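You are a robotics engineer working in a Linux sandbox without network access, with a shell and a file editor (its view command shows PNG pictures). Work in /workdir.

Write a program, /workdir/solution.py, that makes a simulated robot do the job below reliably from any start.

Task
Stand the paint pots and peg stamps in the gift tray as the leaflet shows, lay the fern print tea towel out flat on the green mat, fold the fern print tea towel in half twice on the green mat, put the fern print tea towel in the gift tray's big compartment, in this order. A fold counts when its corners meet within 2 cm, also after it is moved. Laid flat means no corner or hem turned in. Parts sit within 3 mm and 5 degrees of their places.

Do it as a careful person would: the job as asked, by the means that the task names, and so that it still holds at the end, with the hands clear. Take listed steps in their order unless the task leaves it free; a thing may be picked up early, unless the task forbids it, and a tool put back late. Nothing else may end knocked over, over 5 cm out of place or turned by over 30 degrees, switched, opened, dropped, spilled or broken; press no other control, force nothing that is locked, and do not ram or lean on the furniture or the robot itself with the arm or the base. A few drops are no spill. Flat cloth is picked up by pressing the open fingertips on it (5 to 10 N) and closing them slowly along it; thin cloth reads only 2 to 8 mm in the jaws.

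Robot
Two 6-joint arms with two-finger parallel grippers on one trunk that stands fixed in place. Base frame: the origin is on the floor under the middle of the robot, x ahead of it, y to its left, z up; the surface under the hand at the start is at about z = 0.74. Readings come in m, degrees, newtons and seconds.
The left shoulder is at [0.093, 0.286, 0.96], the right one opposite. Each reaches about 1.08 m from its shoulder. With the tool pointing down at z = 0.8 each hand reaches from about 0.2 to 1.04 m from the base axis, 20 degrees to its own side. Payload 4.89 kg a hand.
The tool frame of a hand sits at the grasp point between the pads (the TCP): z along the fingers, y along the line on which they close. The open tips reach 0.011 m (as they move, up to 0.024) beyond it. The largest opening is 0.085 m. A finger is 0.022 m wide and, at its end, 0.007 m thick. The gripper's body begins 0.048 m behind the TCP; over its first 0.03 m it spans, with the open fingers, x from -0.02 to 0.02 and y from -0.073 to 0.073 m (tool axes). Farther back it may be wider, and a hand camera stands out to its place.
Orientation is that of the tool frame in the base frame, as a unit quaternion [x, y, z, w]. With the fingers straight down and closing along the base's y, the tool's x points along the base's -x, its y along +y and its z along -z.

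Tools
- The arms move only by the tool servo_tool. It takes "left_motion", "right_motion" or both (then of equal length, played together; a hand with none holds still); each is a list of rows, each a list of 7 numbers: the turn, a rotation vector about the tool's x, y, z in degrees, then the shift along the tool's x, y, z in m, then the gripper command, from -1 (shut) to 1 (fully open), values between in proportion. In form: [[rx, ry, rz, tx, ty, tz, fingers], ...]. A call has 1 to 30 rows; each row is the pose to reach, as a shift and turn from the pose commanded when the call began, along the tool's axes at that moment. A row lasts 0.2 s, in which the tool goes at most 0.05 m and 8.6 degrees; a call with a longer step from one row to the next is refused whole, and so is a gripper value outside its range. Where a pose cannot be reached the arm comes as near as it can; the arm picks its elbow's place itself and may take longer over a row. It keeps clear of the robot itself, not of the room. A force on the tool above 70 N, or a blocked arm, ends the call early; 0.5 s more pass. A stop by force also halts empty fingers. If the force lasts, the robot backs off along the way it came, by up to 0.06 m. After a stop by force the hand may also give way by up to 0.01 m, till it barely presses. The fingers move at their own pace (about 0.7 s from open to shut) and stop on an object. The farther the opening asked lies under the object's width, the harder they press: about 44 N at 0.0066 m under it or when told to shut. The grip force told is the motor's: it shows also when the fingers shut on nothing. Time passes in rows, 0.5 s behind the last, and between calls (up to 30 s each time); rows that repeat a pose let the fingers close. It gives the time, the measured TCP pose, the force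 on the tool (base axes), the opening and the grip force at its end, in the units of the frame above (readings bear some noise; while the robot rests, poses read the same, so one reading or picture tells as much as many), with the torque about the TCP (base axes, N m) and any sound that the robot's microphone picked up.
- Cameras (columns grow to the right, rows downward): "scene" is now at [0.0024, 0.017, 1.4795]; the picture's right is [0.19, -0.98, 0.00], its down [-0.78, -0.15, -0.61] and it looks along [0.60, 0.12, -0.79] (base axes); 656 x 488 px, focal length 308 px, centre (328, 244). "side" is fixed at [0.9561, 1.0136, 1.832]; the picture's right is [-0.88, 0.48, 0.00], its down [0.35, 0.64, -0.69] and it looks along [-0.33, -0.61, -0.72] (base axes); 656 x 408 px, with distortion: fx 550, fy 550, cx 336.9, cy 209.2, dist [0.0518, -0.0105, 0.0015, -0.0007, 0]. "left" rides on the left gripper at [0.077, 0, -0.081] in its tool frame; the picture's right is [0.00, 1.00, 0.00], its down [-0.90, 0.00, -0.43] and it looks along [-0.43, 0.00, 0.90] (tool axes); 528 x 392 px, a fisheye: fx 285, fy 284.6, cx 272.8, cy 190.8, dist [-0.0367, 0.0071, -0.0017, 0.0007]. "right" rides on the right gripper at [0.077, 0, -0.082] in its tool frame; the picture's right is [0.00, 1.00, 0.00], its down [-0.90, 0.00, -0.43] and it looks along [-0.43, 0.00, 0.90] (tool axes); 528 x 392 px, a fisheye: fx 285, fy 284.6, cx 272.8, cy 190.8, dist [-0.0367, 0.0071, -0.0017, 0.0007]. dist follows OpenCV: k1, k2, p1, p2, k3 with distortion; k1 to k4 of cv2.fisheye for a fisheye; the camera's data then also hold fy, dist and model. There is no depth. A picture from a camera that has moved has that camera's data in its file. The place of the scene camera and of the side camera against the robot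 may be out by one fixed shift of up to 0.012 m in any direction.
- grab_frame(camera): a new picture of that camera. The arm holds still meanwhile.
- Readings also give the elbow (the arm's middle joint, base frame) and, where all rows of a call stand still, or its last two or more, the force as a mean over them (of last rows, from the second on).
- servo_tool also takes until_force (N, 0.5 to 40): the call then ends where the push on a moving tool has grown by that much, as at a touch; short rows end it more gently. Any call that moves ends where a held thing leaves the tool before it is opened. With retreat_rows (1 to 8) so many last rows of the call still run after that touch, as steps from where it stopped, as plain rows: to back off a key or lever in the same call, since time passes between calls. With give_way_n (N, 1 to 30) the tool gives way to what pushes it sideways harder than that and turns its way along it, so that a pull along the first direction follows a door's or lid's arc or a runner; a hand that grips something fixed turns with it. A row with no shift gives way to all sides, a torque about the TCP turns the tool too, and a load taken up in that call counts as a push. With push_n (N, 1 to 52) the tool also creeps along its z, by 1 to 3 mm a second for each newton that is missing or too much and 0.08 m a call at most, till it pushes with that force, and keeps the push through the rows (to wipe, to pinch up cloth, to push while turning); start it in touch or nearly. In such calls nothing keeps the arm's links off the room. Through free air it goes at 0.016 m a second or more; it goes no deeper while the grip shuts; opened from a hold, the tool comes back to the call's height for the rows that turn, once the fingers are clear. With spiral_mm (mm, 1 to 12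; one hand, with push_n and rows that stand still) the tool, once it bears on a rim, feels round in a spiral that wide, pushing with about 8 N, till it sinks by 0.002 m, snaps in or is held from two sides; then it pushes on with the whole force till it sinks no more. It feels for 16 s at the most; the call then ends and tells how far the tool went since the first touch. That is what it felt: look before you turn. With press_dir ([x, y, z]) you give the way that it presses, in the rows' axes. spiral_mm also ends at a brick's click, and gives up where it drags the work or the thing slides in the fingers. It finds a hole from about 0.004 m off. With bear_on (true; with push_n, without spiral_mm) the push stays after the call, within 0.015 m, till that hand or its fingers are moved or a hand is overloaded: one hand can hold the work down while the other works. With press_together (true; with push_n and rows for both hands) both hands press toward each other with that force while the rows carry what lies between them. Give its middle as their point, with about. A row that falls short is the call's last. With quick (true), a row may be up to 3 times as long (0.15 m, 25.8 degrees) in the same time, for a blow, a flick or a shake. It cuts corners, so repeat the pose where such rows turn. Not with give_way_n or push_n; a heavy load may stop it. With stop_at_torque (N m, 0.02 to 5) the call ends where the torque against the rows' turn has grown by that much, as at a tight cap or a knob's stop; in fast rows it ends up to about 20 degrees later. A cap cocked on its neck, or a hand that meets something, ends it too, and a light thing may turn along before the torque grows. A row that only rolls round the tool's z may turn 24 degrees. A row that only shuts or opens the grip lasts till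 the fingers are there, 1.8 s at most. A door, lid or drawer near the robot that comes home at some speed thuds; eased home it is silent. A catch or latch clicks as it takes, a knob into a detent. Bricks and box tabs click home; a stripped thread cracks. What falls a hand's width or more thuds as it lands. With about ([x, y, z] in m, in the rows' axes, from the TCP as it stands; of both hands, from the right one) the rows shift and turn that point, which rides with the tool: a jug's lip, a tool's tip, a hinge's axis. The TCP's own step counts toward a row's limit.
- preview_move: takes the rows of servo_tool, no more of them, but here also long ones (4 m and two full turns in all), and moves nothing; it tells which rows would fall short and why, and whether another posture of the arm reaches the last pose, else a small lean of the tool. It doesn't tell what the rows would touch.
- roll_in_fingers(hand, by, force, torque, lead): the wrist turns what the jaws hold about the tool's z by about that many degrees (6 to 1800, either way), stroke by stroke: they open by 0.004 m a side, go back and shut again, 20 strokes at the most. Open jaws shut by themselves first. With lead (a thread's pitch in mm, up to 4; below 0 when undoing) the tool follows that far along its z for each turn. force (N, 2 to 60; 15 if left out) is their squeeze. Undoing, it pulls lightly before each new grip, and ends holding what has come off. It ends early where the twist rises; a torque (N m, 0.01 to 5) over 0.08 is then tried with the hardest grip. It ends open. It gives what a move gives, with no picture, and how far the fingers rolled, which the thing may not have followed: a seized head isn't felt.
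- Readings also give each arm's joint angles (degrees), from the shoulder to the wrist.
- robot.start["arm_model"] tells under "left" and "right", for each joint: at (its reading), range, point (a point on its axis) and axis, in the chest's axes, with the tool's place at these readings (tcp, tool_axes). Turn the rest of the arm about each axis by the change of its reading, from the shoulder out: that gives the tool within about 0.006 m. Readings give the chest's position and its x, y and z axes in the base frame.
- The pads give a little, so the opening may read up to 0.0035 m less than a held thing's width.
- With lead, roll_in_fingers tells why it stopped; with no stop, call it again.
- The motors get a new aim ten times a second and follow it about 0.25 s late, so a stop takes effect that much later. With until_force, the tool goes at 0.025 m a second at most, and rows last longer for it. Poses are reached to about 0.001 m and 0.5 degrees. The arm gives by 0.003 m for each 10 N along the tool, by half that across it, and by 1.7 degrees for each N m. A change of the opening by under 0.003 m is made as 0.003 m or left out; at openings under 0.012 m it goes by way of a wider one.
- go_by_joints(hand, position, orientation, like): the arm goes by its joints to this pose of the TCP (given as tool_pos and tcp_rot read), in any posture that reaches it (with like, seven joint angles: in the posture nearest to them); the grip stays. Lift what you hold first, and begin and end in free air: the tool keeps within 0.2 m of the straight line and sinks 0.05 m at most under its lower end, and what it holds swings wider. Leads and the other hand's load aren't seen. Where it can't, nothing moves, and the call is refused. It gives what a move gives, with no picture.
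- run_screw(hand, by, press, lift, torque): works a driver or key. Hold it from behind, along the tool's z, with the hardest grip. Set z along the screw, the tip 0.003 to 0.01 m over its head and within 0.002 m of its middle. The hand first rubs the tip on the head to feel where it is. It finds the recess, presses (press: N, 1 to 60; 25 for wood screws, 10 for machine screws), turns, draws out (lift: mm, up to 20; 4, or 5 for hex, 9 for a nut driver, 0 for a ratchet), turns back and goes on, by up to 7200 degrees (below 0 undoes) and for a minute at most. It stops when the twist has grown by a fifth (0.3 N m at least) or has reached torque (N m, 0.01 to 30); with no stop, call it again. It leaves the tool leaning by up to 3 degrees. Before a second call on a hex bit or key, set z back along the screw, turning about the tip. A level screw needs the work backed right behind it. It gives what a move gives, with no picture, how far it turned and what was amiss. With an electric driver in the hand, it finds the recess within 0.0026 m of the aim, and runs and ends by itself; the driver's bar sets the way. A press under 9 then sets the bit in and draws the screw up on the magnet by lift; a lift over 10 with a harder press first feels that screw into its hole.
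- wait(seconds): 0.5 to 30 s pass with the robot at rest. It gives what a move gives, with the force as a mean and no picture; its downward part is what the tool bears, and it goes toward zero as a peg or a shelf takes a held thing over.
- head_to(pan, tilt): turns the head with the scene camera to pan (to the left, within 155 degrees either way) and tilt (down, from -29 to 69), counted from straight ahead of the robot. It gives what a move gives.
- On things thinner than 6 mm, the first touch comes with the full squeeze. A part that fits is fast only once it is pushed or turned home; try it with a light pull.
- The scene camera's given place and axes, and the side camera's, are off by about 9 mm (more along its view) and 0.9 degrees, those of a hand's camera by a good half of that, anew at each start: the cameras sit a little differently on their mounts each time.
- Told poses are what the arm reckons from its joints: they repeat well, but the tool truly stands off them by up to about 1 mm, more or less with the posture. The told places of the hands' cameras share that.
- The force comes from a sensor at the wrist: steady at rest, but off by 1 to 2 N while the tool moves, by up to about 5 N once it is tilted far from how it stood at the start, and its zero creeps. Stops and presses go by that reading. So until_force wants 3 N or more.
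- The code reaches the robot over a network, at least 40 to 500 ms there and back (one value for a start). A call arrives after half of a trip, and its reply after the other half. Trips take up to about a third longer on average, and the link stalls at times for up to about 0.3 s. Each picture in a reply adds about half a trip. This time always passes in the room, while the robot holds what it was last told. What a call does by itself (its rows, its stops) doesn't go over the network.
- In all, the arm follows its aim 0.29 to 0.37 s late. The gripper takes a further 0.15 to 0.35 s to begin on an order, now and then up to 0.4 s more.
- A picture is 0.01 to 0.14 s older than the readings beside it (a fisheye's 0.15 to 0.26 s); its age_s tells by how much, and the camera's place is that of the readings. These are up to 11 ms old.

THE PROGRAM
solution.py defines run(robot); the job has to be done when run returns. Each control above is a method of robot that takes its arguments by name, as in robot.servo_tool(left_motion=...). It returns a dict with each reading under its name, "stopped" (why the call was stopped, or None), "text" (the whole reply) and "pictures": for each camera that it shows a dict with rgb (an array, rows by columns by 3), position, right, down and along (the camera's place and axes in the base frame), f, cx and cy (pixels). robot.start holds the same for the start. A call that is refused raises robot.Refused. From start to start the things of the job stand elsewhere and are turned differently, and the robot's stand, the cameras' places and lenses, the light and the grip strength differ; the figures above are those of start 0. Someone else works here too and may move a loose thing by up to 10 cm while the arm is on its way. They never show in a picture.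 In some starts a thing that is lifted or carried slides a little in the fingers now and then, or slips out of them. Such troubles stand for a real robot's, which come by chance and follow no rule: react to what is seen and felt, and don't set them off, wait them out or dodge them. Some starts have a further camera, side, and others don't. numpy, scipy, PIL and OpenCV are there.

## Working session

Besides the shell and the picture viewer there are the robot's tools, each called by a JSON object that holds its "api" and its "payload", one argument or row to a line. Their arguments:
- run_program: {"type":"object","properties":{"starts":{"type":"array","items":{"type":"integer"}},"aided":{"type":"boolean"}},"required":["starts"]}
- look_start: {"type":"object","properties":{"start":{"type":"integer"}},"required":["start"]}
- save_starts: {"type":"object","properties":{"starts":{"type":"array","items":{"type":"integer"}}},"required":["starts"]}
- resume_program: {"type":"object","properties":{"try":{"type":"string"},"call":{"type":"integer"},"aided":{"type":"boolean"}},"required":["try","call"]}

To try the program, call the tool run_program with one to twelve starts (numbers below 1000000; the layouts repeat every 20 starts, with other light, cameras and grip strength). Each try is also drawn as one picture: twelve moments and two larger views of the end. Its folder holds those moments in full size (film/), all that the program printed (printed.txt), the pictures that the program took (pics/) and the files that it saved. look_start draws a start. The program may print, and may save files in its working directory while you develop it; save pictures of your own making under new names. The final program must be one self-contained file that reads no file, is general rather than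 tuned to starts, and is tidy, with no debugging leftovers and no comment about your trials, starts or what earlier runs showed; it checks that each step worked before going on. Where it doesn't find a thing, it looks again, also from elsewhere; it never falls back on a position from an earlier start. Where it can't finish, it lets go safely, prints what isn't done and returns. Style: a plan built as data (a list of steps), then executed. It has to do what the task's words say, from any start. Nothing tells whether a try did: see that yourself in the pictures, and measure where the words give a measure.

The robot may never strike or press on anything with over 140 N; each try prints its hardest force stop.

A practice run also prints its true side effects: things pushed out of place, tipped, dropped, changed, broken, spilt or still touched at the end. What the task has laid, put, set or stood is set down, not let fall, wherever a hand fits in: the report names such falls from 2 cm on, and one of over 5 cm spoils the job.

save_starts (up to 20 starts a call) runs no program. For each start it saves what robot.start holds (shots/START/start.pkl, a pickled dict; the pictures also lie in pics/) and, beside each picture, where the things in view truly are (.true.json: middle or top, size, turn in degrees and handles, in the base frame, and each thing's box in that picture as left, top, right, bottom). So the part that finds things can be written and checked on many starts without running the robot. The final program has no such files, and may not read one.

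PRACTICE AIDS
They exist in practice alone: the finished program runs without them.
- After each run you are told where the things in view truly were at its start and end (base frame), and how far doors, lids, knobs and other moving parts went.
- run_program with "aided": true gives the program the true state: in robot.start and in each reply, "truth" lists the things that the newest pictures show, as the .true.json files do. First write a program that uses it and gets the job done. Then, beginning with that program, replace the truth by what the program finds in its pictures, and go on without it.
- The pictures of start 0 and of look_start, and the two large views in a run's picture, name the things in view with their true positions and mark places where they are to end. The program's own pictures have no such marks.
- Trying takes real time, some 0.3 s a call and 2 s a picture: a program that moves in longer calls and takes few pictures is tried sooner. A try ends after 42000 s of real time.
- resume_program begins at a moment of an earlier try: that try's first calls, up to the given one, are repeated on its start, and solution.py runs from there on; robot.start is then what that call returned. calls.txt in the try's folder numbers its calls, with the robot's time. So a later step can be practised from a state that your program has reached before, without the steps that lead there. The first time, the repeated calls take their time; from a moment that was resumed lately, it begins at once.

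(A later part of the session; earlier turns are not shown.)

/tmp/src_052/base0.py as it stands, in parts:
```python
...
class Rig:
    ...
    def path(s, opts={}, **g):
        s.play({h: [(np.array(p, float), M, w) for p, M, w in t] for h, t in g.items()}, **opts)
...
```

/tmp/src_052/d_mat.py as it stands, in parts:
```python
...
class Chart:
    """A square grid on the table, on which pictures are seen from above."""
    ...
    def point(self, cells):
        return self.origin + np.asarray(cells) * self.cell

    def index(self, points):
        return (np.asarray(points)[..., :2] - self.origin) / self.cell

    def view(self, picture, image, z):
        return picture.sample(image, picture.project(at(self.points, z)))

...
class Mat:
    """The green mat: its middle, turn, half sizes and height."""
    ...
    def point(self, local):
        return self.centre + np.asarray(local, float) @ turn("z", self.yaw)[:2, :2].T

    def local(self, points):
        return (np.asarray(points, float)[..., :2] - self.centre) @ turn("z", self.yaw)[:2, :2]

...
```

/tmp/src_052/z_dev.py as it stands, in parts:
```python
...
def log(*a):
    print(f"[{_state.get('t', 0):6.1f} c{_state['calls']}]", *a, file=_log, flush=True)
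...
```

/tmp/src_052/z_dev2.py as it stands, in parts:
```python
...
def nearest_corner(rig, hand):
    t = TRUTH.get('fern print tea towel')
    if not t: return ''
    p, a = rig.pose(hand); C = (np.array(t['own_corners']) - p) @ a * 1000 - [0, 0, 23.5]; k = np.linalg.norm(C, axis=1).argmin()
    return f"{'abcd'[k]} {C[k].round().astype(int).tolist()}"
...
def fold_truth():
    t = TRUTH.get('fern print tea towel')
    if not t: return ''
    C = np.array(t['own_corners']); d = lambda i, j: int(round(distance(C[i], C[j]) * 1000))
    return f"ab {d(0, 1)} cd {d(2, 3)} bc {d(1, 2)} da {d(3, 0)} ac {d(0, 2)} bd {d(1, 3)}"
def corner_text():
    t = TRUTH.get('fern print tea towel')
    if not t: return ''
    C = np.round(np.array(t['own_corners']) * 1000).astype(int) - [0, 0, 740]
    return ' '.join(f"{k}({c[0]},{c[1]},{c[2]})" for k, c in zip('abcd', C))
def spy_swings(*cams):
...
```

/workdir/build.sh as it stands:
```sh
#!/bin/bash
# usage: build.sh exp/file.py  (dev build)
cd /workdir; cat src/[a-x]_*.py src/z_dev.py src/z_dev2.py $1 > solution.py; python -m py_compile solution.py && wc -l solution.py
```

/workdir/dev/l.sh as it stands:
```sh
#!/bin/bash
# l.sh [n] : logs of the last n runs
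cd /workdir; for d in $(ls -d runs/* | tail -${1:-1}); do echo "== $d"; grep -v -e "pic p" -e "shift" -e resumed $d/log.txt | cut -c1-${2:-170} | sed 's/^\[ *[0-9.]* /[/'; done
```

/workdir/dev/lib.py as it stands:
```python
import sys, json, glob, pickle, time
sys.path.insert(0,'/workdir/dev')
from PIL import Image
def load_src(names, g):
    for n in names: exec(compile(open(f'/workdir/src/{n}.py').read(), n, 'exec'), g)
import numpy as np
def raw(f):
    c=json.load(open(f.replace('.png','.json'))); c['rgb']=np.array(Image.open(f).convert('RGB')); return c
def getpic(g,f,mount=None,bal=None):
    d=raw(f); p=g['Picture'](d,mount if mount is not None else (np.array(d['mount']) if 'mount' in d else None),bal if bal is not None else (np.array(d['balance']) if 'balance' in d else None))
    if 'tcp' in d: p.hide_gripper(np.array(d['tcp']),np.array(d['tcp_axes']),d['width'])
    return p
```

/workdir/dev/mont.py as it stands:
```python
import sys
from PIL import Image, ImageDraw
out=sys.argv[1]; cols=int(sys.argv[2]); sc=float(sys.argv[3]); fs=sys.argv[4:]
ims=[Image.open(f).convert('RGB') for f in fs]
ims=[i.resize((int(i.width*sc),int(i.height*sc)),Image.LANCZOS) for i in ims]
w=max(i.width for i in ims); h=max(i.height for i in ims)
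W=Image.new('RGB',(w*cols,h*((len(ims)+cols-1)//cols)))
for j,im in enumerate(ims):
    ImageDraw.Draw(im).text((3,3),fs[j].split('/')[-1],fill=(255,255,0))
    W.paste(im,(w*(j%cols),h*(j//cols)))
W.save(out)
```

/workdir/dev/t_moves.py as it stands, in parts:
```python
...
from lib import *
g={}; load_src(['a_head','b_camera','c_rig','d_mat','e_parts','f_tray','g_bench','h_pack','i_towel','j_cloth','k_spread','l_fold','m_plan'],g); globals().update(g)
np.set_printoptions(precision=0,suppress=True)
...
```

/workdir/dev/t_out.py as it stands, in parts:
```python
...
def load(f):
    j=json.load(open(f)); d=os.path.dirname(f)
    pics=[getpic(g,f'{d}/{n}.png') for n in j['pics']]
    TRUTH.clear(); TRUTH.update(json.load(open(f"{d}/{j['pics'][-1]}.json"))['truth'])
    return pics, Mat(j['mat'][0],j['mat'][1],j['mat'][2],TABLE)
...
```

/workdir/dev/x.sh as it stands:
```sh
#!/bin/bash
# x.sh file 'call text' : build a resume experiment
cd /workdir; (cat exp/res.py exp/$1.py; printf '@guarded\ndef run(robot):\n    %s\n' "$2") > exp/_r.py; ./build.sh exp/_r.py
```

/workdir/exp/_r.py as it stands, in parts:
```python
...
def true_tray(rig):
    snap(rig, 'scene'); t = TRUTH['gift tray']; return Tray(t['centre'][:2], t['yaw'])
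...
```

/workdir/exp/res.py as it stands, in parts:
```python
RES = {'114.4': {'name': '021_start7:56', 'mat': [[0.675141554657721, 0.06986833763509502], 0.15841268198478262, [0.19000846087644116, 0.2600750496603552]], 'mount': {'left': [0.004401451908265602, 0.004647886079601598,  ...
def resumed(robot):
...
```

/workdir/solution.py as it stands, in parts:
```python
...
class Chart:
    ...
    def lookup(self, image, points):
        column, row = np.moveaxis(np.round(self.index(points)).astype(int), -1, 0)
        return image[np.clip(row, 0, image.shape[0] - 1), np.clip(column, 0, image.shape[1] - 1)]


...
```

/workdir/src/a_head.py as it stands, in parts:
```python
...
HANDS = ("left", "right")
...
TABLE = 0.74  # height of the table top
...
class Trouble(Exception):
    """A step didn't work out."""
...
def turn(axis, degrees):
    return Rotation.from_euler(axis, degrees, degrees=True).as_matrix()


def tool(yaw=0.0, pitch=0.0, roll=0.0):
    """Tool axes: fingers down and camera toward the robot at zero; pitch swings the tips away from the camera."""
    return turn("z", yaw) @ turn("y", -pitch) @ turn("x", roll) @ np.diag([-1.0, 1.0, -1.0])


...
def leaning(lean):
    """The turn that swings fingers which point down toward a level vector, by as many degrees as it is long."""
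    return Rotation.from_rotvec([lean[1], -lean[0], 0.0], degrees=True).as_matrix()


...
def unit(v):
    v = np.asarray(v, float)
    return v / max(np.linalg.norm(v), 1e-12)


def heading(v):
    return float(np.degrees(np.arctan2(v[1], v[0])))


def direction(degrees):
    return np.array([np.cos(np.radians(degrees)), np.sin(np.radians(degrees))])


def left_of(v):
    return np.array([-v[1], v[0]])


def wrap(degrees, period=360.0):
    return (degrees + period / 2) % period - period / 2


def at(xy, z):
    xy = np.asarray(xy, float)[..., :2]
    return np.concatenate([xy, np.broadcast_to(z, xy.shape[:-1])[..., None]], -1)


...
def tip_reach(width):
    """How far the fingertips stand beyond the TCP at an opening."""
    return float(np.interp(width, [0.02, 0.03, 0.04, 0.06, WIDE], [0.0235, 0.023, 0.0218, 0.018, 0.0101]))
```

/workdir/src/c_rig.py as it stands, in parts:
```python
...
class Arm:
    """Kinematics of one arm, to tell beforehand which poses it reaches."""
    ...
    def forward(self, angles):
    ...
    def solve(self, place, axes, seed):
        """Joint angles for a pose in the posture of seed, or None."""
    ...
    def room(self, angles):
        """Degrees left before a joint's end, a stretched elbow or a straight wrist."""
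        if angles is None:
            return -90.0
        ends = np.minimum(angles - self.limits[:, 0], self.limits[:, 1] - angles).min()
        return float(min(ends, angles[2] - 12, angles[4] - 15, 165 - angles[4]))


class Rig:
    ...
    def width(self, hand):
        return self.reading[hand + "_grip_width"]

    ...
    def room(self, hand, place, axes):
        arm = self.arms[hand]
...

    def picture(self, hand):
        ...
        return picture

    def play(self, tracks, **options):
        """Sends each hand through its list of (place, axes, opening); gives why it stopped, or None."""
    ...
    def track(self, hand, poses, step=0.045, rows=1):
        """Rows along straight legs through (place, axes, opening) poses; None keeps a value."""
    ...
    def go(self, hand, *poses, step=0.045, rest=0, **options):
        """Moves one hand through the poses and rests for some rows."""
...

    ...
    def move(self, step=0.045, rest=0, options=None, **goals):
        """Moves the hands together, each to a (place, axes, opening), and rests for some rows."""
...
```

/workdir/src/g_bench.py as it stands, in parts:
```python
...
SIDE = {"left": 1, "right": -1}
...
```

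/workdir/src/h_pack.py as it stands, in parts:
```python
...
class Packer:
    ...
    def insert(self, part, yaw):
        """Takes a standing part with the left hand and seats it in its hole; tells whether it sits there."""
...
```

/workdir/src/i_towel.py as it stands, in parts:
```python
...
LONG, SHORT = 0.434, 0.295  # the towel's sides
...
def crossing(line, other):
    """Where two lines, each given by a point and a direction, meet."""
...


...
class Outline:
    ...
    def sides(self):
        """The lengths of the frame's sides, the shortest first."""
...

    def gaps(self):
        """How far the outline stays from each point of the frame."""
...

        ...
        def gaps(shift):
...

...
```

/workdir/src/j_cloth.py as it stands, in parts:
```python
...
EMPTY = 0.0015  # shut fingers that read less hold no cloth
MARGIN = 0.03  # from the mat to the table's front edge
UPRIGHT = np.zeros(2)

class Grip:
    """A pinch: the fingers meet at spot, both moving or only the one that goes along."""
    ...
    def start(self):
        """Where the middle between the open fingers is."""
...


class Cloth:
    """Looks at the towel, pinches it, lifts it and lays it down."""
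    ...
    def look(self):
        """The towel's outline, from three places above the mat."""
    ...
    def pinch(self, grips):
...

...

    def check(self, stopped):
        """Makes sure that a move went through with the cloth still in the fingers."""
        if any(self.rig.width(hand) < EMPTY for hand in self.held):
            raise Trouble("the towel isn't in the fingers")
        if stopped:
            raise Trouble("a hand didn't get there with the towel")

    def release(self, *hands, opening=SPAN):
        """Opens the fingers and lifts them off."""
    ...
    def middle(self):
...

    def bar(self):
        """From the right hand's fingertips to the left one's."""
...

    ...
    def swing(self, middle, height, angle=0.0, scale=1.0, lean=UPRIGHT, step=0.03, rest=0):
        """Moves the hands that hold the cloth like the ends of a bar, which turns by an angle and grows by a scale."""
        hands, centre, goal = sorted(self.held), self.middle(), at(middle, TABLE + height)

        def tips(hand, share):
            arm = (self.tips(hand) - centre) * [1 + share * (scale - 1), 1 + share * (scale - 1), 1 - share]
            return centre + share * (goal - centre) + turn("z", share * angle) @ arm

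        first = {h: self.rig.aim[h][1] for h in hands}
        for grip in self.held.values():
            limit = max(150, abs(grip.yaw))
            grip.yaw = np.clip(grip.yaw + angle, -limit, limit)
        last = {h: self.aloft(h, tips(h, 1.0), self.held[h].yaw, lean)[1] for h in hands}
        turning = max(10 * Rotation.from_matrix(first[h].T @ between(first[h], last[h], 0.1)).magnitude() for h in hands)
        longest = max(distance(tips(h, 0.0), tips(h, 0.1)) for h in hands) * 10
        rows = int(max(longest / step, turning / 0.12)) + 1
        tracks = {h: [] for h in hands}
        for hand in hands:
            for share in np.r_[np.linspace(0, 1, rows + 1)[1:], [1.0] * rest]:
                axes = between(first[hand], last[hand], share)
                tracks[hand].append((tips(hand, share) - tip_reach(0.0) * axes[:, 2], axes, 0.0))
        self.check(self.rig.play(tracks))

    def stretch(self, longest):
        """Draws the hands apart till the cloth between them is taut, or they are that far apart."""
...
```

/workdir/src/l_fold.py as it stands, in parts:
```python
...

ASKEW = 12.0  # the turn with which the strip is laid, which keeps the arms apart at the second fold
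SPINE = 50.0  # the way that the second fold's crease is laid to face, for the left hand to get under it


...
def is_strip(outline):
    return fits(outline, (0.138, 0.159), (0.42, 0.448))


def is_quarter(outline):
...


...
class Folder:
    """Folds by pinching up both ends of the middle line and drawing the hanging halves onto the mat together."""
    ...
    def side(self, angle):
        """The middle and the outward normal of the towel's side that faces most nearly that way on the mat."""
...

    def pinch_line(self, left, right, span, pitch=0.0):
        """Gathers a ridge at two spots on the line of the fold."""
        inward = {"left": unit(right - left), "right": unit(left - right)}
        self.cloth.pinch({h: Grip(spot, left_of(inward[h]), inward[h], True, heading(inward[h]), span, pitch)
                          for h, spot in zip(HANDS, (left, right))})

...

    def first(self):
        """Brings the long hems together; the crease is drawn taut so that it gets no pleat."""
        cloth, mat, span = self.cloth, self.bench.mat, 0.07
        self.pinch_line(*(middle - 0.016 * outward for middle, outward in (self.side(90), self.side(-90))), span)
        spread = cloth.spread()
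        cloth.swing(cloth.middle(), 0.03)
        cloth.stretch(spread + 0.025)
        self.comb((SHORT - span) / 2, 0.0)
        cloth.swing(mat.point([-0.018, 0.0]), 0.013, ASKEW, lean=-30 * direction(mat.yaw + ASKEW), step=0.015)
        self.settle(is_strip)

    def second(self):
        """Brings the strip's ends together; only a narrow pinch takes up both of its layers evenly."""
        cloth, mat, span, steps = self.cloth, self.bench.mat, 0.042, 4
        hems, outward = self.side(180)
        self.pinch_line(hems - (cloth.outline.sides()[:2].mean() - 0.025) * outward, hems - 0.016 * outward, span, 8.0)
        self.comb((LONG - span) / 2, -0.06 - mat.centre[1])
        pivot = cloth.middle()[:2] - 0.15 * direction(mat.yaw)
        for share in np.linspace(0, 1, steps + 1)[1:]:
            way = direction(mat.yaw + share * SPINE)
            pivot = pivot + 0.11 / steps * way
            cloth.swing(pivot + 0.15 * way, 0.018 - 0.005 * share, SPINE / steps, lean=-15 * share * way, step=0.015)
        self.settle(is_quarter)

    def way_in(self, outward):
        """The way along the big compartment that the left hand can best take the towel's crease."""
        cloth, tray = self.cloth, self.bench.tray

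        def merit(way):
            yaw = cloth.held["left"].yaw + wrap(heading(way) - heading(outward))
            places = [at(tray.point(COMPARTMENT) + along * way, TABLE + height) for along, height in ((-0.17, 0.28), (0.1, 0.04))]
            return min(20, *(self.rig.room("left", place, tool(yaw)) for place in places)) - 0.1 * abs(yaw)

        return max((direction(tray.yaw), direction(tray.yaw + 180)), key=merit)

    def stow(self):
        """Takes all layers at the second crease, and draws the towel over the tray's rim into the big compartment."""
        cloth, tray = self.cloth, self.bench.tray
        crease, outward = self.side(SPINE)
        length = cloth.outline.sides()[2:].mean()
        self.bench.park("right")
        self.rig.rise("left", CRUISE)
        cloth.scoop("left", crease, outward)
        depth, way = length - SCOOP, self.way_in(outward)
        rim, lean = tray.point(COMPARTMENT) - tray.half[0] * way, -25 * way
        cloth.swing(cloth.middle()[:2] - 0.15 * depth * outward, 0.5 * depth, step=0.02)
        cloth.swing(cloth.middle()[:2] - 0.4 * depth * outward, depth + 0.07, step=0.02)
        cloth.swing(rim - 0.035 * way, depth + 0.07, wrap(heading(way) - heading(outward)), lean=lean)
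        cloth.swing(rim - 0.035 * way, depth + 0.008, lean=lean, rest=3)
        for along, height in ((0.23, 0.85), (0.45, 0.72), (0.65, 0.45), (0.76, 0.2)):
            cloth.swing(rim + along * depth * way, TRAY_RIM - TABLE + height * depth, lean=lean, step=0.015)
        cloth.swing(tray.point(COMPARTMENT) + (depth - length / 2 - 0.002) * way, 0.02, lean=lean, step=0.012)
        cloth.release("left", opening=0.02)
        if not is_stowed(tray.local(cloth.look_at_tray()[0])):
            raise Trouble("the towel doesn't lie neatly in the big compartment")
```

View /workdir/dev/m.png

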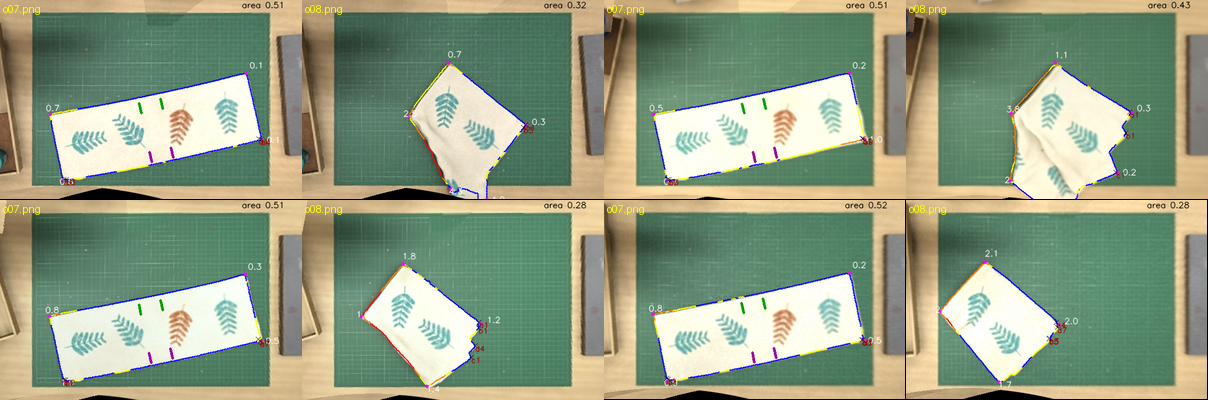

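```bash
cd /workdir; cat > dev/t_k.py <<'E'
from lib import *
g={}; load_src(['a_head','b_camera','c_rig','d_mat'],g); globals().update(g)
np.set_printoptions(precision=3,suppress=True,linewidth=200)
st=pickle.load(open('/workdir/shots/0/start.pkl','rb'))
A={h:Arm(st['arm_model'][h],st['chest position']) for h in HANDS}
def show(h,tips,axes):
    a=A[h]; q=a.solve(np.array(tips)-0.0235*axes[:,2],axes,a.zero)
    if q is None: return 'none'
    j=a.forward(q)[2]; return f'room {a.room(q):.0f} q {q.round()} elbow {j[2]} w1 {j[3]} w2 {j[4]} w3 {j[5]}'
print(A['left'].limits.T, A['left'].forward(A['left'].zero)[2])
for xe in (0.355,0.555):
  for tilt,yaw in ((50,0),(50,30),(50,45),(40,45)):
    for h,y in (('left',0.125),('right',0.0)):
        s=1 if h=='left' else -1
        axes=turn('z',-s*yaw)@leaning([tilt,0])@tool(-90*s)
        print(xe,tilt,yaw,h,show(h,[xe,y,0.72],axes))
for x,y in ((0.94,0.02),(0.94,0.15),(0.89,0.02)):
  for lean in (0,30):
    for sl in (12,24,36,48):
        print(x,y,lean,sl,show('left',[x,y,0.755],leaning([sl,0])@leaning([0,lean])@tool(0))[:9],end=' | ')
    print()
for x in (0.65,0.85):
  for tilt in (0,-15,-30,-45): print(x,tilt,[show(h,[x,y,0.745],leaning([tilt,0])@tool(-90*s))[:9] for h,y,s in (('left',0.125,1),('right',0,-1))])
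E
cd dev; python t_k.py; cd ..; python - <<'E'
import sys; sys.path.insert(0,'/workdir/dev')
from lib import *
g={}; load_src(['a_head','b_camera','c_rig','d_mat'],g); globals().update(g)
ims=[]
for d in ['032_start0','032_start1','032_start8','032_start13','053_start22','053_start32','032_start10','053_start38']:
    o=json.load(open(f'runs/{d}/o01.json')); mat=Mat(*o['mat'],TABLE); p=getpic(g,f"runs/{d}/{o['pics'][1]}.png")
    ch=Chart(mat.point([-0.21,0.05]),np.array([0.05,0.3]),0.001); im=ch.view(p,p.rgb,TABLE).transpose(1,0,2)[::-1,::-1].copy()
    for a in (-0.22,):
        c=ch.index(mat.point([a,0.05])); im[int(round(im.shape[0]-1-c[0])),::6]=(255,0,0)
    ims.append(im)
Image.fromarray(np.vstack([np.hstack(ims[i:i+2]) for i in range(0,8,2)]).astype(np.uint8)).save('dev/m.png')
E
```

```text
[[-170.  -95.    2.  -66. -170. -175.]
 [ 170.  112.  164.  273.  170.  175.]] [[ 0.06   0.42   0.96 ]
 [ 0.093  0.286  0.96 ]
 [-0.045  0.387  1.37 ]
 [ 0.333  0.481  1.329]
 [ 0.364  0.357  1.329]
 [ 0.461  0.381  1.229]]
0.355 50 0 left room 18 q [ 47.  58. 146. 243. 124. -55.] elbow [0.3   0.152 1.186] w1 [0.192 0.268 0.828] w2 [0.099 0.182 0.828] w3 [0.228 0.125 0.826]
0.355 50 0 right room 34 q [ 60.  50. 130. 212. 131. -42.] elbow [ 0.22  -0.134  1.231] w1 [ 0.218 -0.138  0.839] w2 [ 0.108 -0.074  0.839] w3 [0.228 0.    0.826]
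0.355 50 30 left room -4 q [ 22.  74. 154. 277.  84. -95.] elbow [0.435 0.259 1.078] w1 [0.167 0.369 0.814] w2 [0.119 0.251 0.814] w3 [0.245 0.188 0.826]
0.355 50 30 right room 25 q [ 46.  57. 139. 245. 102. -79.] elbow [ 0.301 -0.158  1.192] w1 [ 0.225 -0.237  0.816] w2 [ 0.133 -0.149  0.815] w3 [ 0.245 -0.064  0.827]
0.355 50 45 left room -5 q [   6.   79.  157.  278.   61. -117.] elbow [0.473 0.368 1.044] w1 [0.152 0.403 0.823] w2 [0.138 0.277 0.823] w3 [0.265 0.215 0.826]
0.355 50 45 right room 21 q [ 36.  59. 143. 251.  83. -96.] elbow [ 0.35  -0.2    1.179] w1 [ 0.234 -0.285  0.815] w2 [ 0.159 -0.182  0.814] w3 [ 0.265 -0.09   0.827]
0.355 40 45 left room 6 q [  12.   60.  158.  253.   70. -116.] elbow [0.418 0.336 1.174] w1 [0.181 0.387 0.866] w2 [0.154 0.263 0.866] w3 [0.28  0.2   0.847]
0.355 40 45 right room 21 q [ 37.  48. 143. 230.  85. -96.] elbow [ 0.308 -0.224  1.245] w1 [ 0.249 -0.268  0.86 ] w2 [ 0.173 -0.167  0.86 ] w3 [ 0.28  -0.075  0.847]
0.555 50 0 left room 35 q [ 26.  54. 129. 230. 110. -72.] elbow [0.365 0.26  1.209] w1 [0.347 0.269 0.818] w2 [0.29  0.155 0.818] w3 [0.428 0.125 0.826]
0.555 50 0 right room 45 q [ 40.  54. 115. 211. 120. -62.] elbow [ 0.32  -0.193  1.208] w1 [ 0.377 -0.145  0.823] w2 [ 0.295 -0.048  0.823] w3 [0.428 0.    0.826]
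0.555 50 30 left room 29 q [  10.   55.  135.  238.   75. -103.] elbow [0.403 0.351 1.202] w1 [0.336 0.363 0.816] w2 [0.313 0.238 0.816] w3 [0.445 0.188 0.826]
0.555 50 30 right room 41 q [ 28.  55. 123. 227.  88. -92.] elbow [ 0.364 -0.253  1.206] w1 [ 0.381 -0.244  0.814] w2 [ 0.322 -0.132  0.814] w3 [ 0.445 -0.063  0.826]
0.555 50 45 left room 29 q [   3.   54.  135.  230.   59. -120.] elbow [0.402 0.396 1.212] w1 [0.342 0.399 0.824] w2 [0.336 0.272 0.824] w3 [0.465 0.215 0.826]
0.555 50 45 right room 40 q [  21.   54.  124.  225.   72. -106.] elbow [ 0.38  -0.292  1.209] w1 [ 0.393 -0.287  0.817] w2 [ 0.348 -0.168  0.817] w3 [ 0.465 -0.09   0.827]
0.555 40 45 left room 30 q [   6.   45.  134.  212.   66. -122.] elbow [0.358 0.381 1.261] w1 [0.364 0.381 0.869] w2 [0.351 0.254 0.869] w3 [0.48  0.2   0.847]
0.555 40 45 right room 41 q [  22.   47.  123.  208.   76. -108.] elbow [ 0.346 -0.294  1.248] w1 [ 0.41  -0.268  0.862] w2 [ 0.361 -0.151  0.862] w3 [ 0.48  -0.075  0.847]
0.94 0.02 0 12 room 4 q  | 0.94 0.02 0 24 room 28 q | 0.94 0.02 0 36 room 40 q | 0.94 0.02 0 48 room 41 q | 
0.94 0.02 30 12 none | 0.94 0.02 30 24 none | 0.94 0.02 30 36 room 1 q  | 0.94 0.02 30 48 room 14 q | 
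0.94 0.15 0 12 room 31 q | 0.94 0.15 0 24 room 46 q | 0.94 0.15 0 36 room 50 q | 0.94 0.15 0 48 room 47 q | 
0.94 0.15 30 12 room -4 q | 0.94 0.15 30 24 room 25 q | 0.94 0.15 30 36 room 35 q | 0.94 0.15 30 48 room 31 q | 
0.89 0.02 0 12 room 29 q | 0.89 0.02 0 24 room 44 q | 0.89 0.02 0 36 room 49 q | 0.89 0.02 0 48 room 46 q | 
0.89 0.02 30 12 none | 0.89 0.02 30 24 room 12 q | 0.89 0.02 30 36 room 27 q | 0.89 0.02 30 48 room 26 q | 
0.65 0 ['room 68 q', 'room 66 q']
0.65 -15 ['room 67 q', 'room 56 q']
0.65 -30 ['room 54 q', 'room 38 q']
0.65 -45 ['room 35 q', 'room 10 q']
0.85 0 ['room 40 q', 'room 20 q']
0.85 -15 ['room 8 q ', 'none']
0.85 -30 ['none', 'none']
0.85 -45 ['none', 'none']
```

View /workdir/dev/m.png

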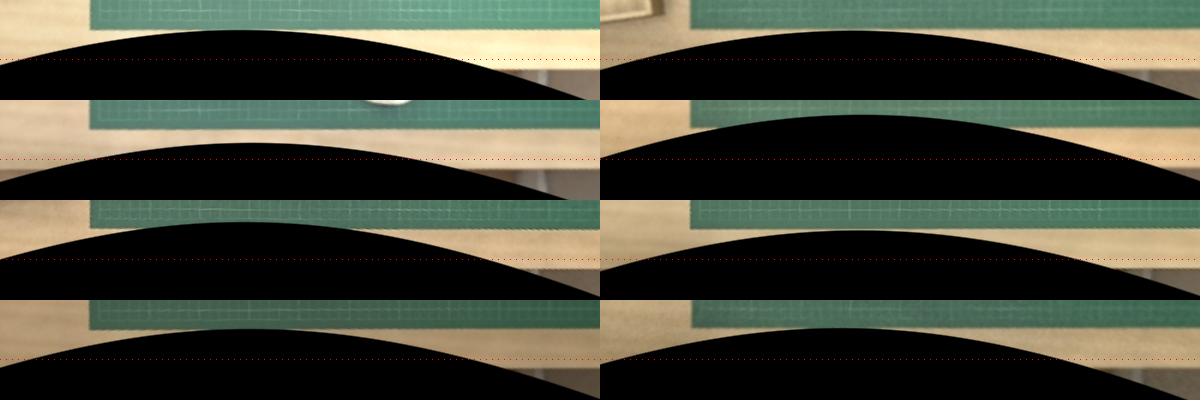

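```bash
cd /workdir; cp -r src /tmp/src_053; python - <<'E'
import re
s=open('src/j_cloth.py').read()
s=s.replace("MARGIN = 0.03 ","MARGIN = 0.04 ")
s=s.replace('''    def check(self, stopped):
''','''    def clasp(self, spots, way):
        """Takes the end that stands out over the table's edge by its faces: the lower fingers rise under it at two spots."""
        rig, tracks = self.rig, {}
        for hand, spot in spots.items():
            grip = Grip(spot, way, way, True, heading(way) - 90 * SIDE[hand], pitch=SPLAY)
            axes = leaning(50 * way) @ tool(grip.yaw, grip.pitch)
            under = -axes[:, 1] * np.sign(axes[2, 1])

            def jaw(out, height, opening):
                """The pose with the lower pad's tip that far outside the edge, and that high."""
                return at(spot - out * way, TABLE + height) - under * opening / 2 - tip_reach(opening) * axes[:, 2], axes, opening

            if rig.go(hand, jaw(0.03, 0.1, 0.075)):
                raise Trouble("a hand doesn't get to the towel")
            poses = [jaw(0.05, -0.045, 0.075), jaw(0.005, -0.045, 0.075), jaw(0.005, -0.01, 0.075), jaw(0.004, 0.003, 0.075)]
            poses += [jaw(0.004, 0.003, opening) for opening in (0.055, 0.035, 0.02)] + [jaw(0.004, 0.003, 0.003)[:2] + (0.0,)]
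            tracks[hand] = rig.track(hand, poses, step=0.02) + [poses[-1]] * 4
            self.held[hand] = grip
        self.check(rig.play(tracks))

    def check(self, stopped):
''')
s=s.replace('''UPRIGHT = np.zeros(2)''','''SPLAY = 8.0  # by which two hands that work side by side lean apart
UPRIGHT = np.zeros(2)''')
s=s.replace("limit = max(150, abs(grip.yaw))","limit = max(150, abs(grip.yaw))")
open('src/j_cloth.py','w').write(s)
s=open('src/l_fold.py').read()
a=s.index('    def pinch_line'); b=s.index('    def way_in')
s=s[:a]+'''    def first(self):
        """Brings the long hems together, and lays the strip lengthwise with its near end out over the table's edge."""
        cloth, mat, span = self.cloth, self.bench.mat, 0.07
        (left, outward), (right, _) = self.side(90), self.side(-90)
        cloth.pinch({hand: Grip(end - 0.016 * SIDE[hand] * outward, left_of(outward), -SIDE[hand] * outward, True, heading(outward), span)
                     for hand, end in zip(HANDS, (left, right))})
        spread, depth, edge = cloth.spread(), (SHORT - span) / 2, -mat.half[0] - MARGIN
        cloth.swing(cloth.middle(), 0.03)
        cloth.stretch(spread + 0.025)
        cloth.swing(cloth.middle(), depth + 0.04, rest=2)
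        cloth.swing(mat.point([edge - 0.04, 0.0]), depth + 0.04, wrap(mat.yaw + 90 - heading(cloth.bar())))
        cloth.swing(mat.point([edge - 0.04, 0.0]), 0.025, rest=2)
        cloth.swing(mat.point([edge + depth + 0.03, 0.0]), 0.018, step=0.015)
        ahead = edge - OVERHANG + LONG / 2
        aside = min(np.interp(mat.centre[0], [0.68, 0.78], [-0.04, 0.04]) - mat.centre[1], 0.1)
        cloth.swing(mat.point([edge + depth + 0.06, 0.0]), depth + 0.045, step=0.015)
        cloth.swing(mat.point([ahead, aside + depth + 0.05]), depth + 0.045, -90, rest=2)
        for to_go, height in ((depth + 0.03, depth - 0.01), (0.04, 0.035)):
            cloth.swing(mat.point([ahead, aside + to_go]), height, step=0.012)
        cloth.swing(mat.point([ahead, aside]), 0.013, lean=25 * direction(mat.yaw + 90), step=0.012)
        cloth.release(*HANDS, opening=0.026)
        if not is_strip(cloth.look()):
            raise Trouble("the corners of the fold don't meet")

    def second(self):
        """Takes the strip's near end, draws the strip in and lays that end on the far one."""
        cloth, mat = self.cloth, self.bench.mat
        (far, _), (left, outward), (right, inward) = self.side(0), self.side(90), self.side(-90)
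        way, edge = left_of(unit(inward - outward)), (mat.point([-mat.half[0] - MARGIN, 0.0]), direction(mat.yaw + 90))
        spots = {"left": crossing((left - 0.016 * outward, way), edge), "right": crossing((right - 0.014 * inward, way), edge)}
        cloth.clasp(spots, direction(mat.yaw))
        crease, skew = far - LONG / 2 * way, wrap(heading(way) + 90 - heading(cloth.bar()))
        radius, across = (crease - cloth.middle()[:2]) @ way, (cloth.middle()[:2] - crease) @ left_of(way)
        pull = mat.local(far)[0] - np.clip(0.8 - mat.centre[0], 0.05, 0.11)
        pivot = crease - pull * way + across * left_of(way)
        cloth.swing(pivot - radius * way, 0.012, lean=25 * way, step=0.015)
        for angle in (35, 70, 105, 140, 165, 180):
            along, height = radius * direction(180 - angle) * [1.0, 0.9]
            cloth.swing(pivot + along * way, 0.01 + height, 2 * skew / 6, lean=(25 - angle * 55 / 180) * way, step=0.02)
        self.rig.move(rest=1, **{h: (None, None, 0.014) for h in HANDS})
        self.rig.move(step=0.008, **{h: (self.rig.aim[h][0] + at(0.035 * way, 0.0),) for h in HANDS})
        cloth.release(*HANDS, opening=0.014)
        if not is_quarter(cloth.look()):
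            raise Trouble("the corners of the fold don't meet")

'''+s[b:]
s=s.replace('''ASKEW = 12.0  # the turn with which the strip is laid, which keeps the arms apart at the second fold
SPINE = 50.0  # the way that the second fold's crease is laid to face, for the left hand to get under it
''','''OVERHANG = 0.024  # how far the strip's end is laid out over the table's edge
''').replace('self.side(SPINE)','self.side(180)').replace("(0.138, 0.159), (0.42, 0.448))","(0.138, 0.159), (0.375, 0.42))")
open('src/l_fold.py','w').write(s)
E
cat > exp/r16.py <<'E'
def watch(rig):
    cams = ['scene'] + (['side'] if 'side' in rig.robot.start.get('pictures', {}) else [])
    try: rig.robot.grab_frame(camera='side'); cams = ['side']
    except Exception: cams = ['scene']
    return cams
def folds(bench, cloth, first, last=3, cams=None):
    f = Folder(cloth); bench.tray = true_tray(bench.rig); cloth.look(); log('START', fold_truth(), corner_text())
    spy_swings(*(cams or watch(bench.rig)))
    _clasp = Cloth.clasp
    def clasp(self, *a):
        try: _clasp(self, *a)
        finally:
            for h in HANDS: self.rig.picture(h)
            log('CLASP', [self.rig.width(h) for h in HANDS], [nearest_corner(self.rig, h) for h in HANDS], corner_text())
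    Cloth.clasp = clasp
    for step in (f.first, f.second, f.stow)[first:last]:
        try: step()
        except Trouble as e:
            print(e); log('TROUBLE', e)
            if cloth.held: return
        o = cloth.outline; log('FOLD', fold_truth(), o.sides() * 1000, o.gaps() * 1000, corner_text()); print(fold_truth())
E
python dev/mkres.py 032_start0:141 032_start13:170 032_start7:138 032_start8:141 053_start22:345 053_start32:343 053_start38:368 053_start35:330 053_start25:345 053_start31:384; dev/x.sh r16 'name, bench, rig, cloth = resumed(robot); folds(bench, cloth, 0, 2)'; tail -5 runs/032_start0/calls.txt
```

```text
{'114.4': '021_start7:56', '243.6': '021_start8:111', '139.2': '021_start4:75', '188.9': '021_start17:93', '166.3': '021_start0:73', '493.3': '026_start7:253', '443.4': '026_start7:225', '552.4': '029_start7:293', '348.4': '032_start0:169', '528.6': '032_start10:241', '358.3': '032_start13:199', '334.1': '032_start7:167', '229.2': '032_start6:112', '295.9': '032_start0:141', '281.6': '032_start7:138', '473.8': '032_start10:212', '309.6': '032_start13:170', '265.9': '032_start8:141', '349.2': '045_start0:174', '408.2': '049_start0:206', '725.1': '053_start22:345', '778.7': '053_start32:343', '807.5': '053_start38:368', '664.6': '053_start35:330', '717.3': '053_start25:345', '711.4': '053_start31:384'}
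2264 solution.py
219 447.9 s servo_tool
220 448.1 s grab_frame
221 450.5 s servo_tool
222 450.7 s grab_frame
223 451.0 s grab_frame
```

{"api": "resume_program", "payload": {
  "try": "032_start0",
  "call": 141,
  "aided": true
}}

```text
start 0: the program ran to its end; ended at 296 s after 0 calls; force stops 0; side effects: none; picture: runs/054_start0/film.png
truly, at the start (base frame, m): gift tray middle [0.612, 0.49, 0.754], turned -98.0 degrees; teal fabric paint pot middle [0.612, -0.24, 0.771], turned -87.0 degrees; yellow fabric paint pot middle [0.47, -0.307, 0.771], turned 51.0 degrees; pink fabric paint pot middle [0.711, -0.329, 0.771], turned -5.0 degrees; blue fabric paint pot middle [0.679, -0.273, 0.771], turned -115.0 degrees; green peg stamp middle [0.555, -0.323, 0.771], turned 93.0 degrees; red peg stamp middle [0.611, -0.309, 0.771], turned 152.0 degrees; black peg stamp middle [0.55, -0.244, 0.771], turned 173.0 degrees; fern print tea towel middle [0.574, -0.001, 0.761], its own corners [[0.685, 0.059, 0.75], [0.612, -0.033, 0.741], [0.479, -0.048, 0.741], [0.48, 0.116, 0.744]], 24% lying open; green mat top [0.575, 0.07, 0.74], turned -90.0 degrees; gift tray's big compartment top [0.552, 0.498, 0.745], turned -98.0 degrees; small parts board middle [0.584, -0.282, 0.744], turned -87.0 degrees; gift set leaflet middle [0.902, 0.068, 0.873], turned -89.0 degrees
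truly, at the end (base frame, m): gift tray middle [0.612, 0.49, 0.754], turned -98.0 degrees; teal fabric paint pot middle [0.612, -0.24, 0.771], turned -87.0 degrees; yellow fabric paint pot middle [0.47, -0.307, 0.771], turned 51.0 degrees; pink fabric paint pot middle [0.711, -0.329, 0.771], turned -5.0 degrees; blue fabric paint pot middle [0.679, -0.273, 0.771], turned -115.0 degrees; green peg stamp middle [0.555, -0.323, 0.771], turned 93.0 degrees; red peg stamp middle [0.611, -0.309, 0.771], turned 152.0 degrees; black peg stamp middle [0.55, -0.244, 0.771], turned 173.0 degrees; fern print tea towel middle [0.556, 0.069, 0.742], its own corners [[0.41, -0.147, 0.741], [0.413, 0.285, 0.741], [0.698, 0.285, 0.742], [0.695, -0.149, 0.742]], 98% lying open; green mat top [0.575, 0.07, 0.74], turned -90.0 degrees; gift tray's big compartment top [0.552, 0.498, 0.745], turned -98.0 degrees; small parts board middle [0.584, -0.282, 0.744], turned -87.0 degrees; gift set leaflet middle [0.902, 0.068, 0.873], turned -89.0 degrees
CRASH NameError: name 'true_tray' is not defined
t 295.9 real 1419
```

{"api": "resume_program", "payload": {
  "try": "032_start8",
  "call": 141,
  "aided": true
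}}

```text
start 8: the program ran to its end; ended at 266 s after 0 calls; force stops 0; side effects: none; picture: runs/055_start8/film.png
truly, at the start (base frame, m): gift tray middle [0.841, 0.408, 0.754], turned 87.0 degrees; teal fabric paint pot middle [0.815, -0.35, 0.771], turned -90.0 degrees; yellow fabric paint pot middle [0.676, -0.521, 0.758], turned 177.0 degrees; pink fabric paint pot middle [0.611, -0.338, 0.758], turned -92.0 degrees; blue fabric paint pot middle [0.848, -0.469, 0.771], turned 28.0 degrees; green peg stamp middle [0.789, -0.444, 0.771], turned 111.0 degrees; red peg stamp middle [0.88, -0.35, 0.771], turned 130.0 degrees; black peg stamp middle [0.748, -0.339, 0.771], turned 160.0 degrees; fern print tea towel middle [0.756, -0.104, 0.759], its own corners [[0.861, -0.022, 0.758], [0.814, -0.134, 0.741], [0.706, -0.188, 0.741], [0.668, 0.026, 0.741]], 31% lying open; green mat top [0.775, -0.03, 0.74], turned -90.0 degrees; gift tray's big compartment top [0.901, 0.405, 0.745], turned 87.0 degrees; small parts board middle [0.785, -0.39, 0.744], turned -90.0 degrees
truly, at the end (base frame, m): gift tray middle [0.841, 0.408, 0.754], turned 87.0 degrees; teal fabric paint pot middle [0.815, -0.35, 0.771], turned -90.0 degrees; yellow fabric paint pot middle [0.676, -0.521, 0.758], turned 177.0 degrees; pink fabric paint pot middle [0.611, -0.338, 0.758], turned -92.0 degrees; blue fabric paint pot middle [0.848, -0.469, 0.771], turned 28.0 degrees; green peg stamp middle [0.789, -0.444, 0.771], turned 111.0 degrees; red peg stamp middle [0.88, -0.35, 0.771], turned 130.0 degrees; black peg stamp middle [0.748, -0.339, 0.771], turned 160.0 degrees; fern print tea towel middle [0.761, -0.025, 0.741], its own corners [[0.611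, -0.23, 0.747], [0.618, 0.192, 0.741], [0.904, 0.187, 0.741], [0.9, -0.243, 0.741]], 99% lying open; green mat top [0.775, -0.03, 0.74], turned -90.0 degrees; gift tray's big compartment top [0.901, 0.405, 0.745], turned 87.0 degrees; small parts board middle [0.785, -0.39, 0.744], turned -90.0 degrees
CRASH NameError: name 'true_tray' is not defined
t 265.9 real 1295
```

```bash
cd /workdir; ls -la --time-style=full-iso runs/054*/log.txt runs/055*/log.txt; dev/l.sh 2 200
```

```text
-rw-r--r-- 1 agent agent 597 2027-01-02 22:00:43.942432513 +0000 runs/054_start0/log.txt
-rw-r--r-- 1 agent agent 597 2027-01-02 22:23:02.338488964 +0000 runs/055_start8/log.txt
== runs/054_start0
[c0] Traceback (most recent call last):
  File "solution.py", line 2202, in run
    try: f(robot)
         ~^^^^^^^
  File "solution.py", line 2264, in run
                                              ~~~~~^^^^^^^^^^^^^^^^^^^^
  File "solution.py", line 2247, in folds
    f = Folder(cloth); bench.tray = true_tray(bench.rig); cloth.look(); log('START', fold_truth(), corner_text())
                                    ^^^^^^^^^
NameError: name 'true_tray' is not defined

== runs/055_start8
[c0] Traceback (most recent call last):
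  File "solution.py", line 2202, in run
    try: f(robot)
         ~^^^^^^^
  File "solution.py", line 2264, in run
                                              ~~~~~^^^^^^^^^^^^^^^^^^^^
  File "solution.py", line 2247, in folds
    f = Folder(cloth); bench.tray = true_tray(bench.rig); cloth.look(); log('START', fold_truth(), corner_text())
                                    ^^^^^^^^^
NameError: name 'true_tray' is not defined
```

```bash
cd /workdir; cat > dev/names.py <<'E'
import ast, sys, builtins, symtable
src=open(sys.argv[1]).read(); top=symtable.symtable(src,'s','exec')
known={s.get_name() for s in top.get_symbols() if s.is_assigned() or s.is_imported() or s.is_namespace()}|set(dir(builtins))
used=set()
def walk(t):
    for s in t.get_symbols():
        if s.is_referenced() and (s.is_global() or t is top):
            used.add(s.get_name())
            if s.get_name() not in known: print('UNDEFINED',s.get_name(),'in',t.get_name())
        if len(sys.argv)>2 and t.get_type()=='function' and s.is_local() and not s.is_referenced() and s.get_name() not in('_','self') and not s.get_name().startswith('.') and not any(c.lookup(s.get_name()).is_free() for c in t.get_children() if s.get_name() in c.get_identifiers()): print('unused local',s.get_name(),'in',t.get_name())
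    for c in t.get_children(): walk(c)
walk(top)
tree=ast.parse(src)
defs={n.name for c in ast.walk(tree) if isinstance(c,ast.ClassDef) for n in c.body if isinstance(n,ast.FunctionDef)}
attrs={n.attr for n in ast.walk(tree) if isinstance(n,ast.Attribute)}
stored={n.attr for n in ast.walk(tree) if isinstance(n,ast.Attribute) and isinstance(n.ctx,ast.Store)}
for n in ast.walk(tree):
    if isinstance(n,ast.Attribute) and isinstance(n.value,ast.Name) and n.value.id in('self','cloth','bench','rig','outline','packer','spreader','folder') and n.attr not in defs|stored and not n.attr.startswith('_'): print('ATTR?',n.value.id,n.attr,n.lineno)
if len(sys.argv)>2:
    print('unused',sorted(known-used-set(dir(builtins))-{'run'}), sorted(d for d in defs-attrs if not d.startswith('__')))
E
sed -i 's|python -m py_compile solution.py \&\& wc -l solution.py|python -m py_compile solution.py \&\& python dev/names.py solution.py \&\& wc -l solution.py|' build.sh
(head -11 exp/r15.py | grep -v "^_comb"; cat exp/r16.py) > exp/r17.py; mv exp/r17.py exp/r16.py; head -14 exp/r16.py | tail -6;  dev/x.sh r16 'name, bench, rig, cloth = resumed(robot); folds(bench, cloth, 0, 2)'
```

```text
def in_tray(tray):
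    C = np.array(TRUTH['fern print tea towel']['own_corners']); m = np.array(TRUTH['fern print tea towel']['centre'])
    return f"mid {(tray.local(m) - COMPARTMENT) * 1000} z {np.round(C[:, 2] * 1000 - 745).astype(int).tolist()} top {TRUTH['fern print tea towel']['top_z']}"
def watch(rig):
    cams = ['scene'] + (['side'] if 'side' in rig.robot.start.get('pictures', {}) else [])
    try: rig.robot.grab_frame(camera='side'); cams = ['side']
ATTR? outline min 545
2275 solution.py
```

{"api": "resume_program", "payload": {
  "try": "032_start0",
  "call": 141,
  "aided": true
}}

```text
start 0: the program ran to its end; ended at 388 s after 56 calls; force stops 0; side effects: none; picture: runs/056_start0/film.png
truly, at the start (base frame, m): gift tray middle [0.612, 0.49, 0.754], turned -98.0 degrees; teal fabric paint pot middle [0.612, -0.24, 0.771], turned -87.0 degrees; yellow fabric paint pot middle [0.47, -0.307, 0.771], turned 51.0 degrees; pink fabric paint pot middle [0.711, -0.329, 0.771], turned -5.0 degrees; blue fabric paint pot middle [0.679, -0.273, 0.771], turned -115.0 degrees; green peg stamp middle [0.555, -0.323, 0.771], turned 93.0 degrees; red peg stamp middle [0.611, -0.309, 0.771], turned 152.0 degrees; black peg stamp middle [0.55, -0.244, 0.771], turned 173.0 degrees; fern print tea towel middle [0.574, -0.001, 0.761], its own corners [[0.685, 0.059, 0.75], [0.612, -0.033, 0.741], [0.479, -0.048, 0.741], [0.48, 0.116, 0.744]], 24% lying open; green mat top [0.575, 0.07, 0.74], turned -90.0 degrees; gift tray's big compartment top [0.552, 0.498, 0.745], turned -98.0 degrees; small parts board middle [0.584, -0.282, 0.744], turned -87.0 degrees; gift set leaflet middle [0.902, 0.068, 0.873], turned -89.0 degrees
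truly, at the end (base frame, m): gift tray middle [0.612, 0.49, 0.754], turned -98.0 degrees; teal fabric paint pot middle [0.612, -0.24, 0.771], turned -87.0 degrees; yellow fabric paint pot middle [0.47, -0.307, 0.771], turned 51.0 degrees; pink fabric paint pot middle [0.711, -0.329, 0.771], turned -5.0 degrees; blue fabric paint pot middle [0.679, -0.273, 0.771], turned -115.0 degrees; green peg stamp middle [0.555, -0.323, 0.771], turned 93.0 degrees; red peg stamp middle [0.611, -0.309, 0.771], turned 152.0 degrees; black peg stamp middle [0.55, -0.244, 0.771], turned 173.0 degrees; fern print tea towel middle [0.541, 0.008, 0.742], its own corners [[0.324, 0.074, 0.749], [0.758, 0.077, 0.741], [0.757, 0.073, 0.741], [0.337, 0.047, 0.739]], 52% lying open; green mat top [0.575, 0.07, 0.74], turned -90.0 degrees; gift tray's big compartment top [0.552, 0.498, 0.745], turned -98.0 degrees; small parts board middle [0.584, -0.282, 0.744], turned -87.0 degrees
the corners of the fold don't meet
ab 434 cd 421 bc 4 da 32 ac 433 bd 422
a hand didn't get there with the towel
t 387.2 real 369
```

```bash
cd /workdir; dev/l.sh 1 200
```

```text
== runs/056_start0
[c7] o01 area 0.98 [0.2, 0.6, 0.6, 0.6] [439. 293.] T [[410, -147, 741], [413, 285, 741], [698, 285, 742], [695, -149, 742]] open 0.98 top 0.752 sides [432, 285, 434, 285]
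[c7] START ab 432 cd 434 bc 285 da 285 ac 519 bd 518 a(410,-147,1) b(413,285,1) c(698,285,2) d(695,-149,2)
[c17] pinch left [557.  269.4] yaw 91 tilt 0 w 0.0025 took 22 b [-21, 112, 0]
[c17] pinch right [ 557.  -130.8] yaw 91 tilt 0 w 0.0029 took 22 d [22, -113, 1]
[c19] s02 swing tip [556.8 268.5  26.7] [2.5, 2.9] a(443,-147,1) b(445,288,1) c(667,288,2) d(669,-150,2)
[c20]    stop: stopped in row 5 (right hand): touch  ([0.5571, 0.2751, 0.7902], [-0.3, -3.3, -0.9], 0.0025) ([0.5566, -0.1369, 0.789], [0.4, 2.7, -0.2], 0.0029)
[c22] stretch 0.399 -> 0.408 of 0.424 [0.0025, 0.0029] ['c [-10, -106, 25]', 'd [12, -109, 25]']
[c24] s04 swing tip [557.1 273.3 152.5] [2.5, 2.9] a(548,-147,34) b(559,285,35) c(560,288,37) d(562,-146,33)
[c26] s05 swing tip [304.9 274.4 152.5] [2.5, 2.9] a(307,-146,34) b(315,287,35) c(316,289,37) d(315,-145,33)
[c28] s06 swing tip [304.9 274.3  25. ] [2.5, 2.9] a(298,-146,-93) b(301,287,-92) c(302,289,-90) d(310,-144,-95)
[c30] s07 swing tip [487.3 274.3  17.9] [2.5, 2.9] a(375,-145,2) b(376,287,1) c(380,291,1) d(380,-147,1)
[c32] s08 swing tip [517.4 274.6 157.5] [2.5, 2.9] a(510,-146,39) b(521,286,39) c(524,290,39) d(522,-142,37)
[c34] s09 swing tip [742.6 123.  157.5] [2.5, 2.9] a(324,120,38) b(756,126,39) c(757,124,39) d(325,114,37)
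[c36] s10 swing tip [742.4 103.  102.6] [2.5, 2.9] a(323,112,-2) b(758,116,1) c(755,105,1) d(325,102,-4)
[c38] s11 swing tip [742.7   0.3  35. ] [2.5, 2.9] a(334,104,-10) b(759,104,1) c(757,100,1) d(335,71,-11)
[c40] s12 swing tip [742.7 -39.5  12.9] [2.5, 2.9] a(323,75,8) b(758,77,1) c(757,73,1) d(337,47,-2)
[c43] s13 release tip [743.  -68.9  76.4] [26.4, 25.6] a(324,74,9) b(758,77,1) c(757,73,1) d(337,47,-1)
[c51] o02 area 0.51 [0.0, 0.4, 0.8, 3.1] [478. 155.] T [[324, 74, 749], [758, 77, 741], [757, 73, 741], [337, 47, 739]] open 0.52 top 0.753 sides [434, 4, 421, 32]
[c51] TROUBLE the corners of the fold don't meet
[c51] FOLD ab 434 cd 421 bc 4 da 32 ac 433 bd 422 [132.4 160.2 454.7 457.7] [30.6  3.6 12.  33.7] a(324,74,9) b(758,77,1) c(757,73,1) d(337,47,-1)
[c54]    CHECK a hand didn't get there with the towel {'left': (0.0752, [315.0, 62.0, 776.0]), 'right': (0.0752, [315.0, -58.0, 776.0])} fell short
[c56] CLASP [0.0752, 0.0752] ['a [15, -15, -1]', 'd [-98, 14, 32]'] a(324,74,9) b(758,77,1) c(757,73,1) d(337,47,-1)
[c56] TROUBLE a hand didn't get there with the towel
```

```bash
cd /workdir; ls runs/056_start0; python dev/mont.py dev/m.png 3 0.62 runs/056_start0/s09.png runs/056_start0/s10.png runs/056_start0/s11.png runs/056_start0/s12.png runs/056_start0/s13.png runs/056_start0/o02.png; tail -5 runs/056_start0/calls.txt
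```

```text
calls.txt
film
film.png
log.txt
o01.json
o01.png
o02.json
o02.png
p001_left.json
p001_left.png
p002_left.json
p002_left.png
p003_left.json
p003_left.png
p004_left.json
p004_left.png
p005_right.json
p005_right.png
p006_left.json
p006_left.png
p007_left.json
p007_left.png
p008_left.json
p008_left.png
p009_left.json
p009_left.png
p010_left.json
p010_left.png
p011_right.json
p011_right.png
pics
printed.txt
s01.png
s02.png
s03.png
s04.png
s05.png
s06.png
s07.png
s08.png
s09.png
s10.png
s11.png
s12.png
s13.png
solution.py
193 380.4 s servo_tool
194 384.2 s servo_tool
195 387.2 s servo_tool
196 387.4 s grab_frame
197 387.8 s grab_frame
```

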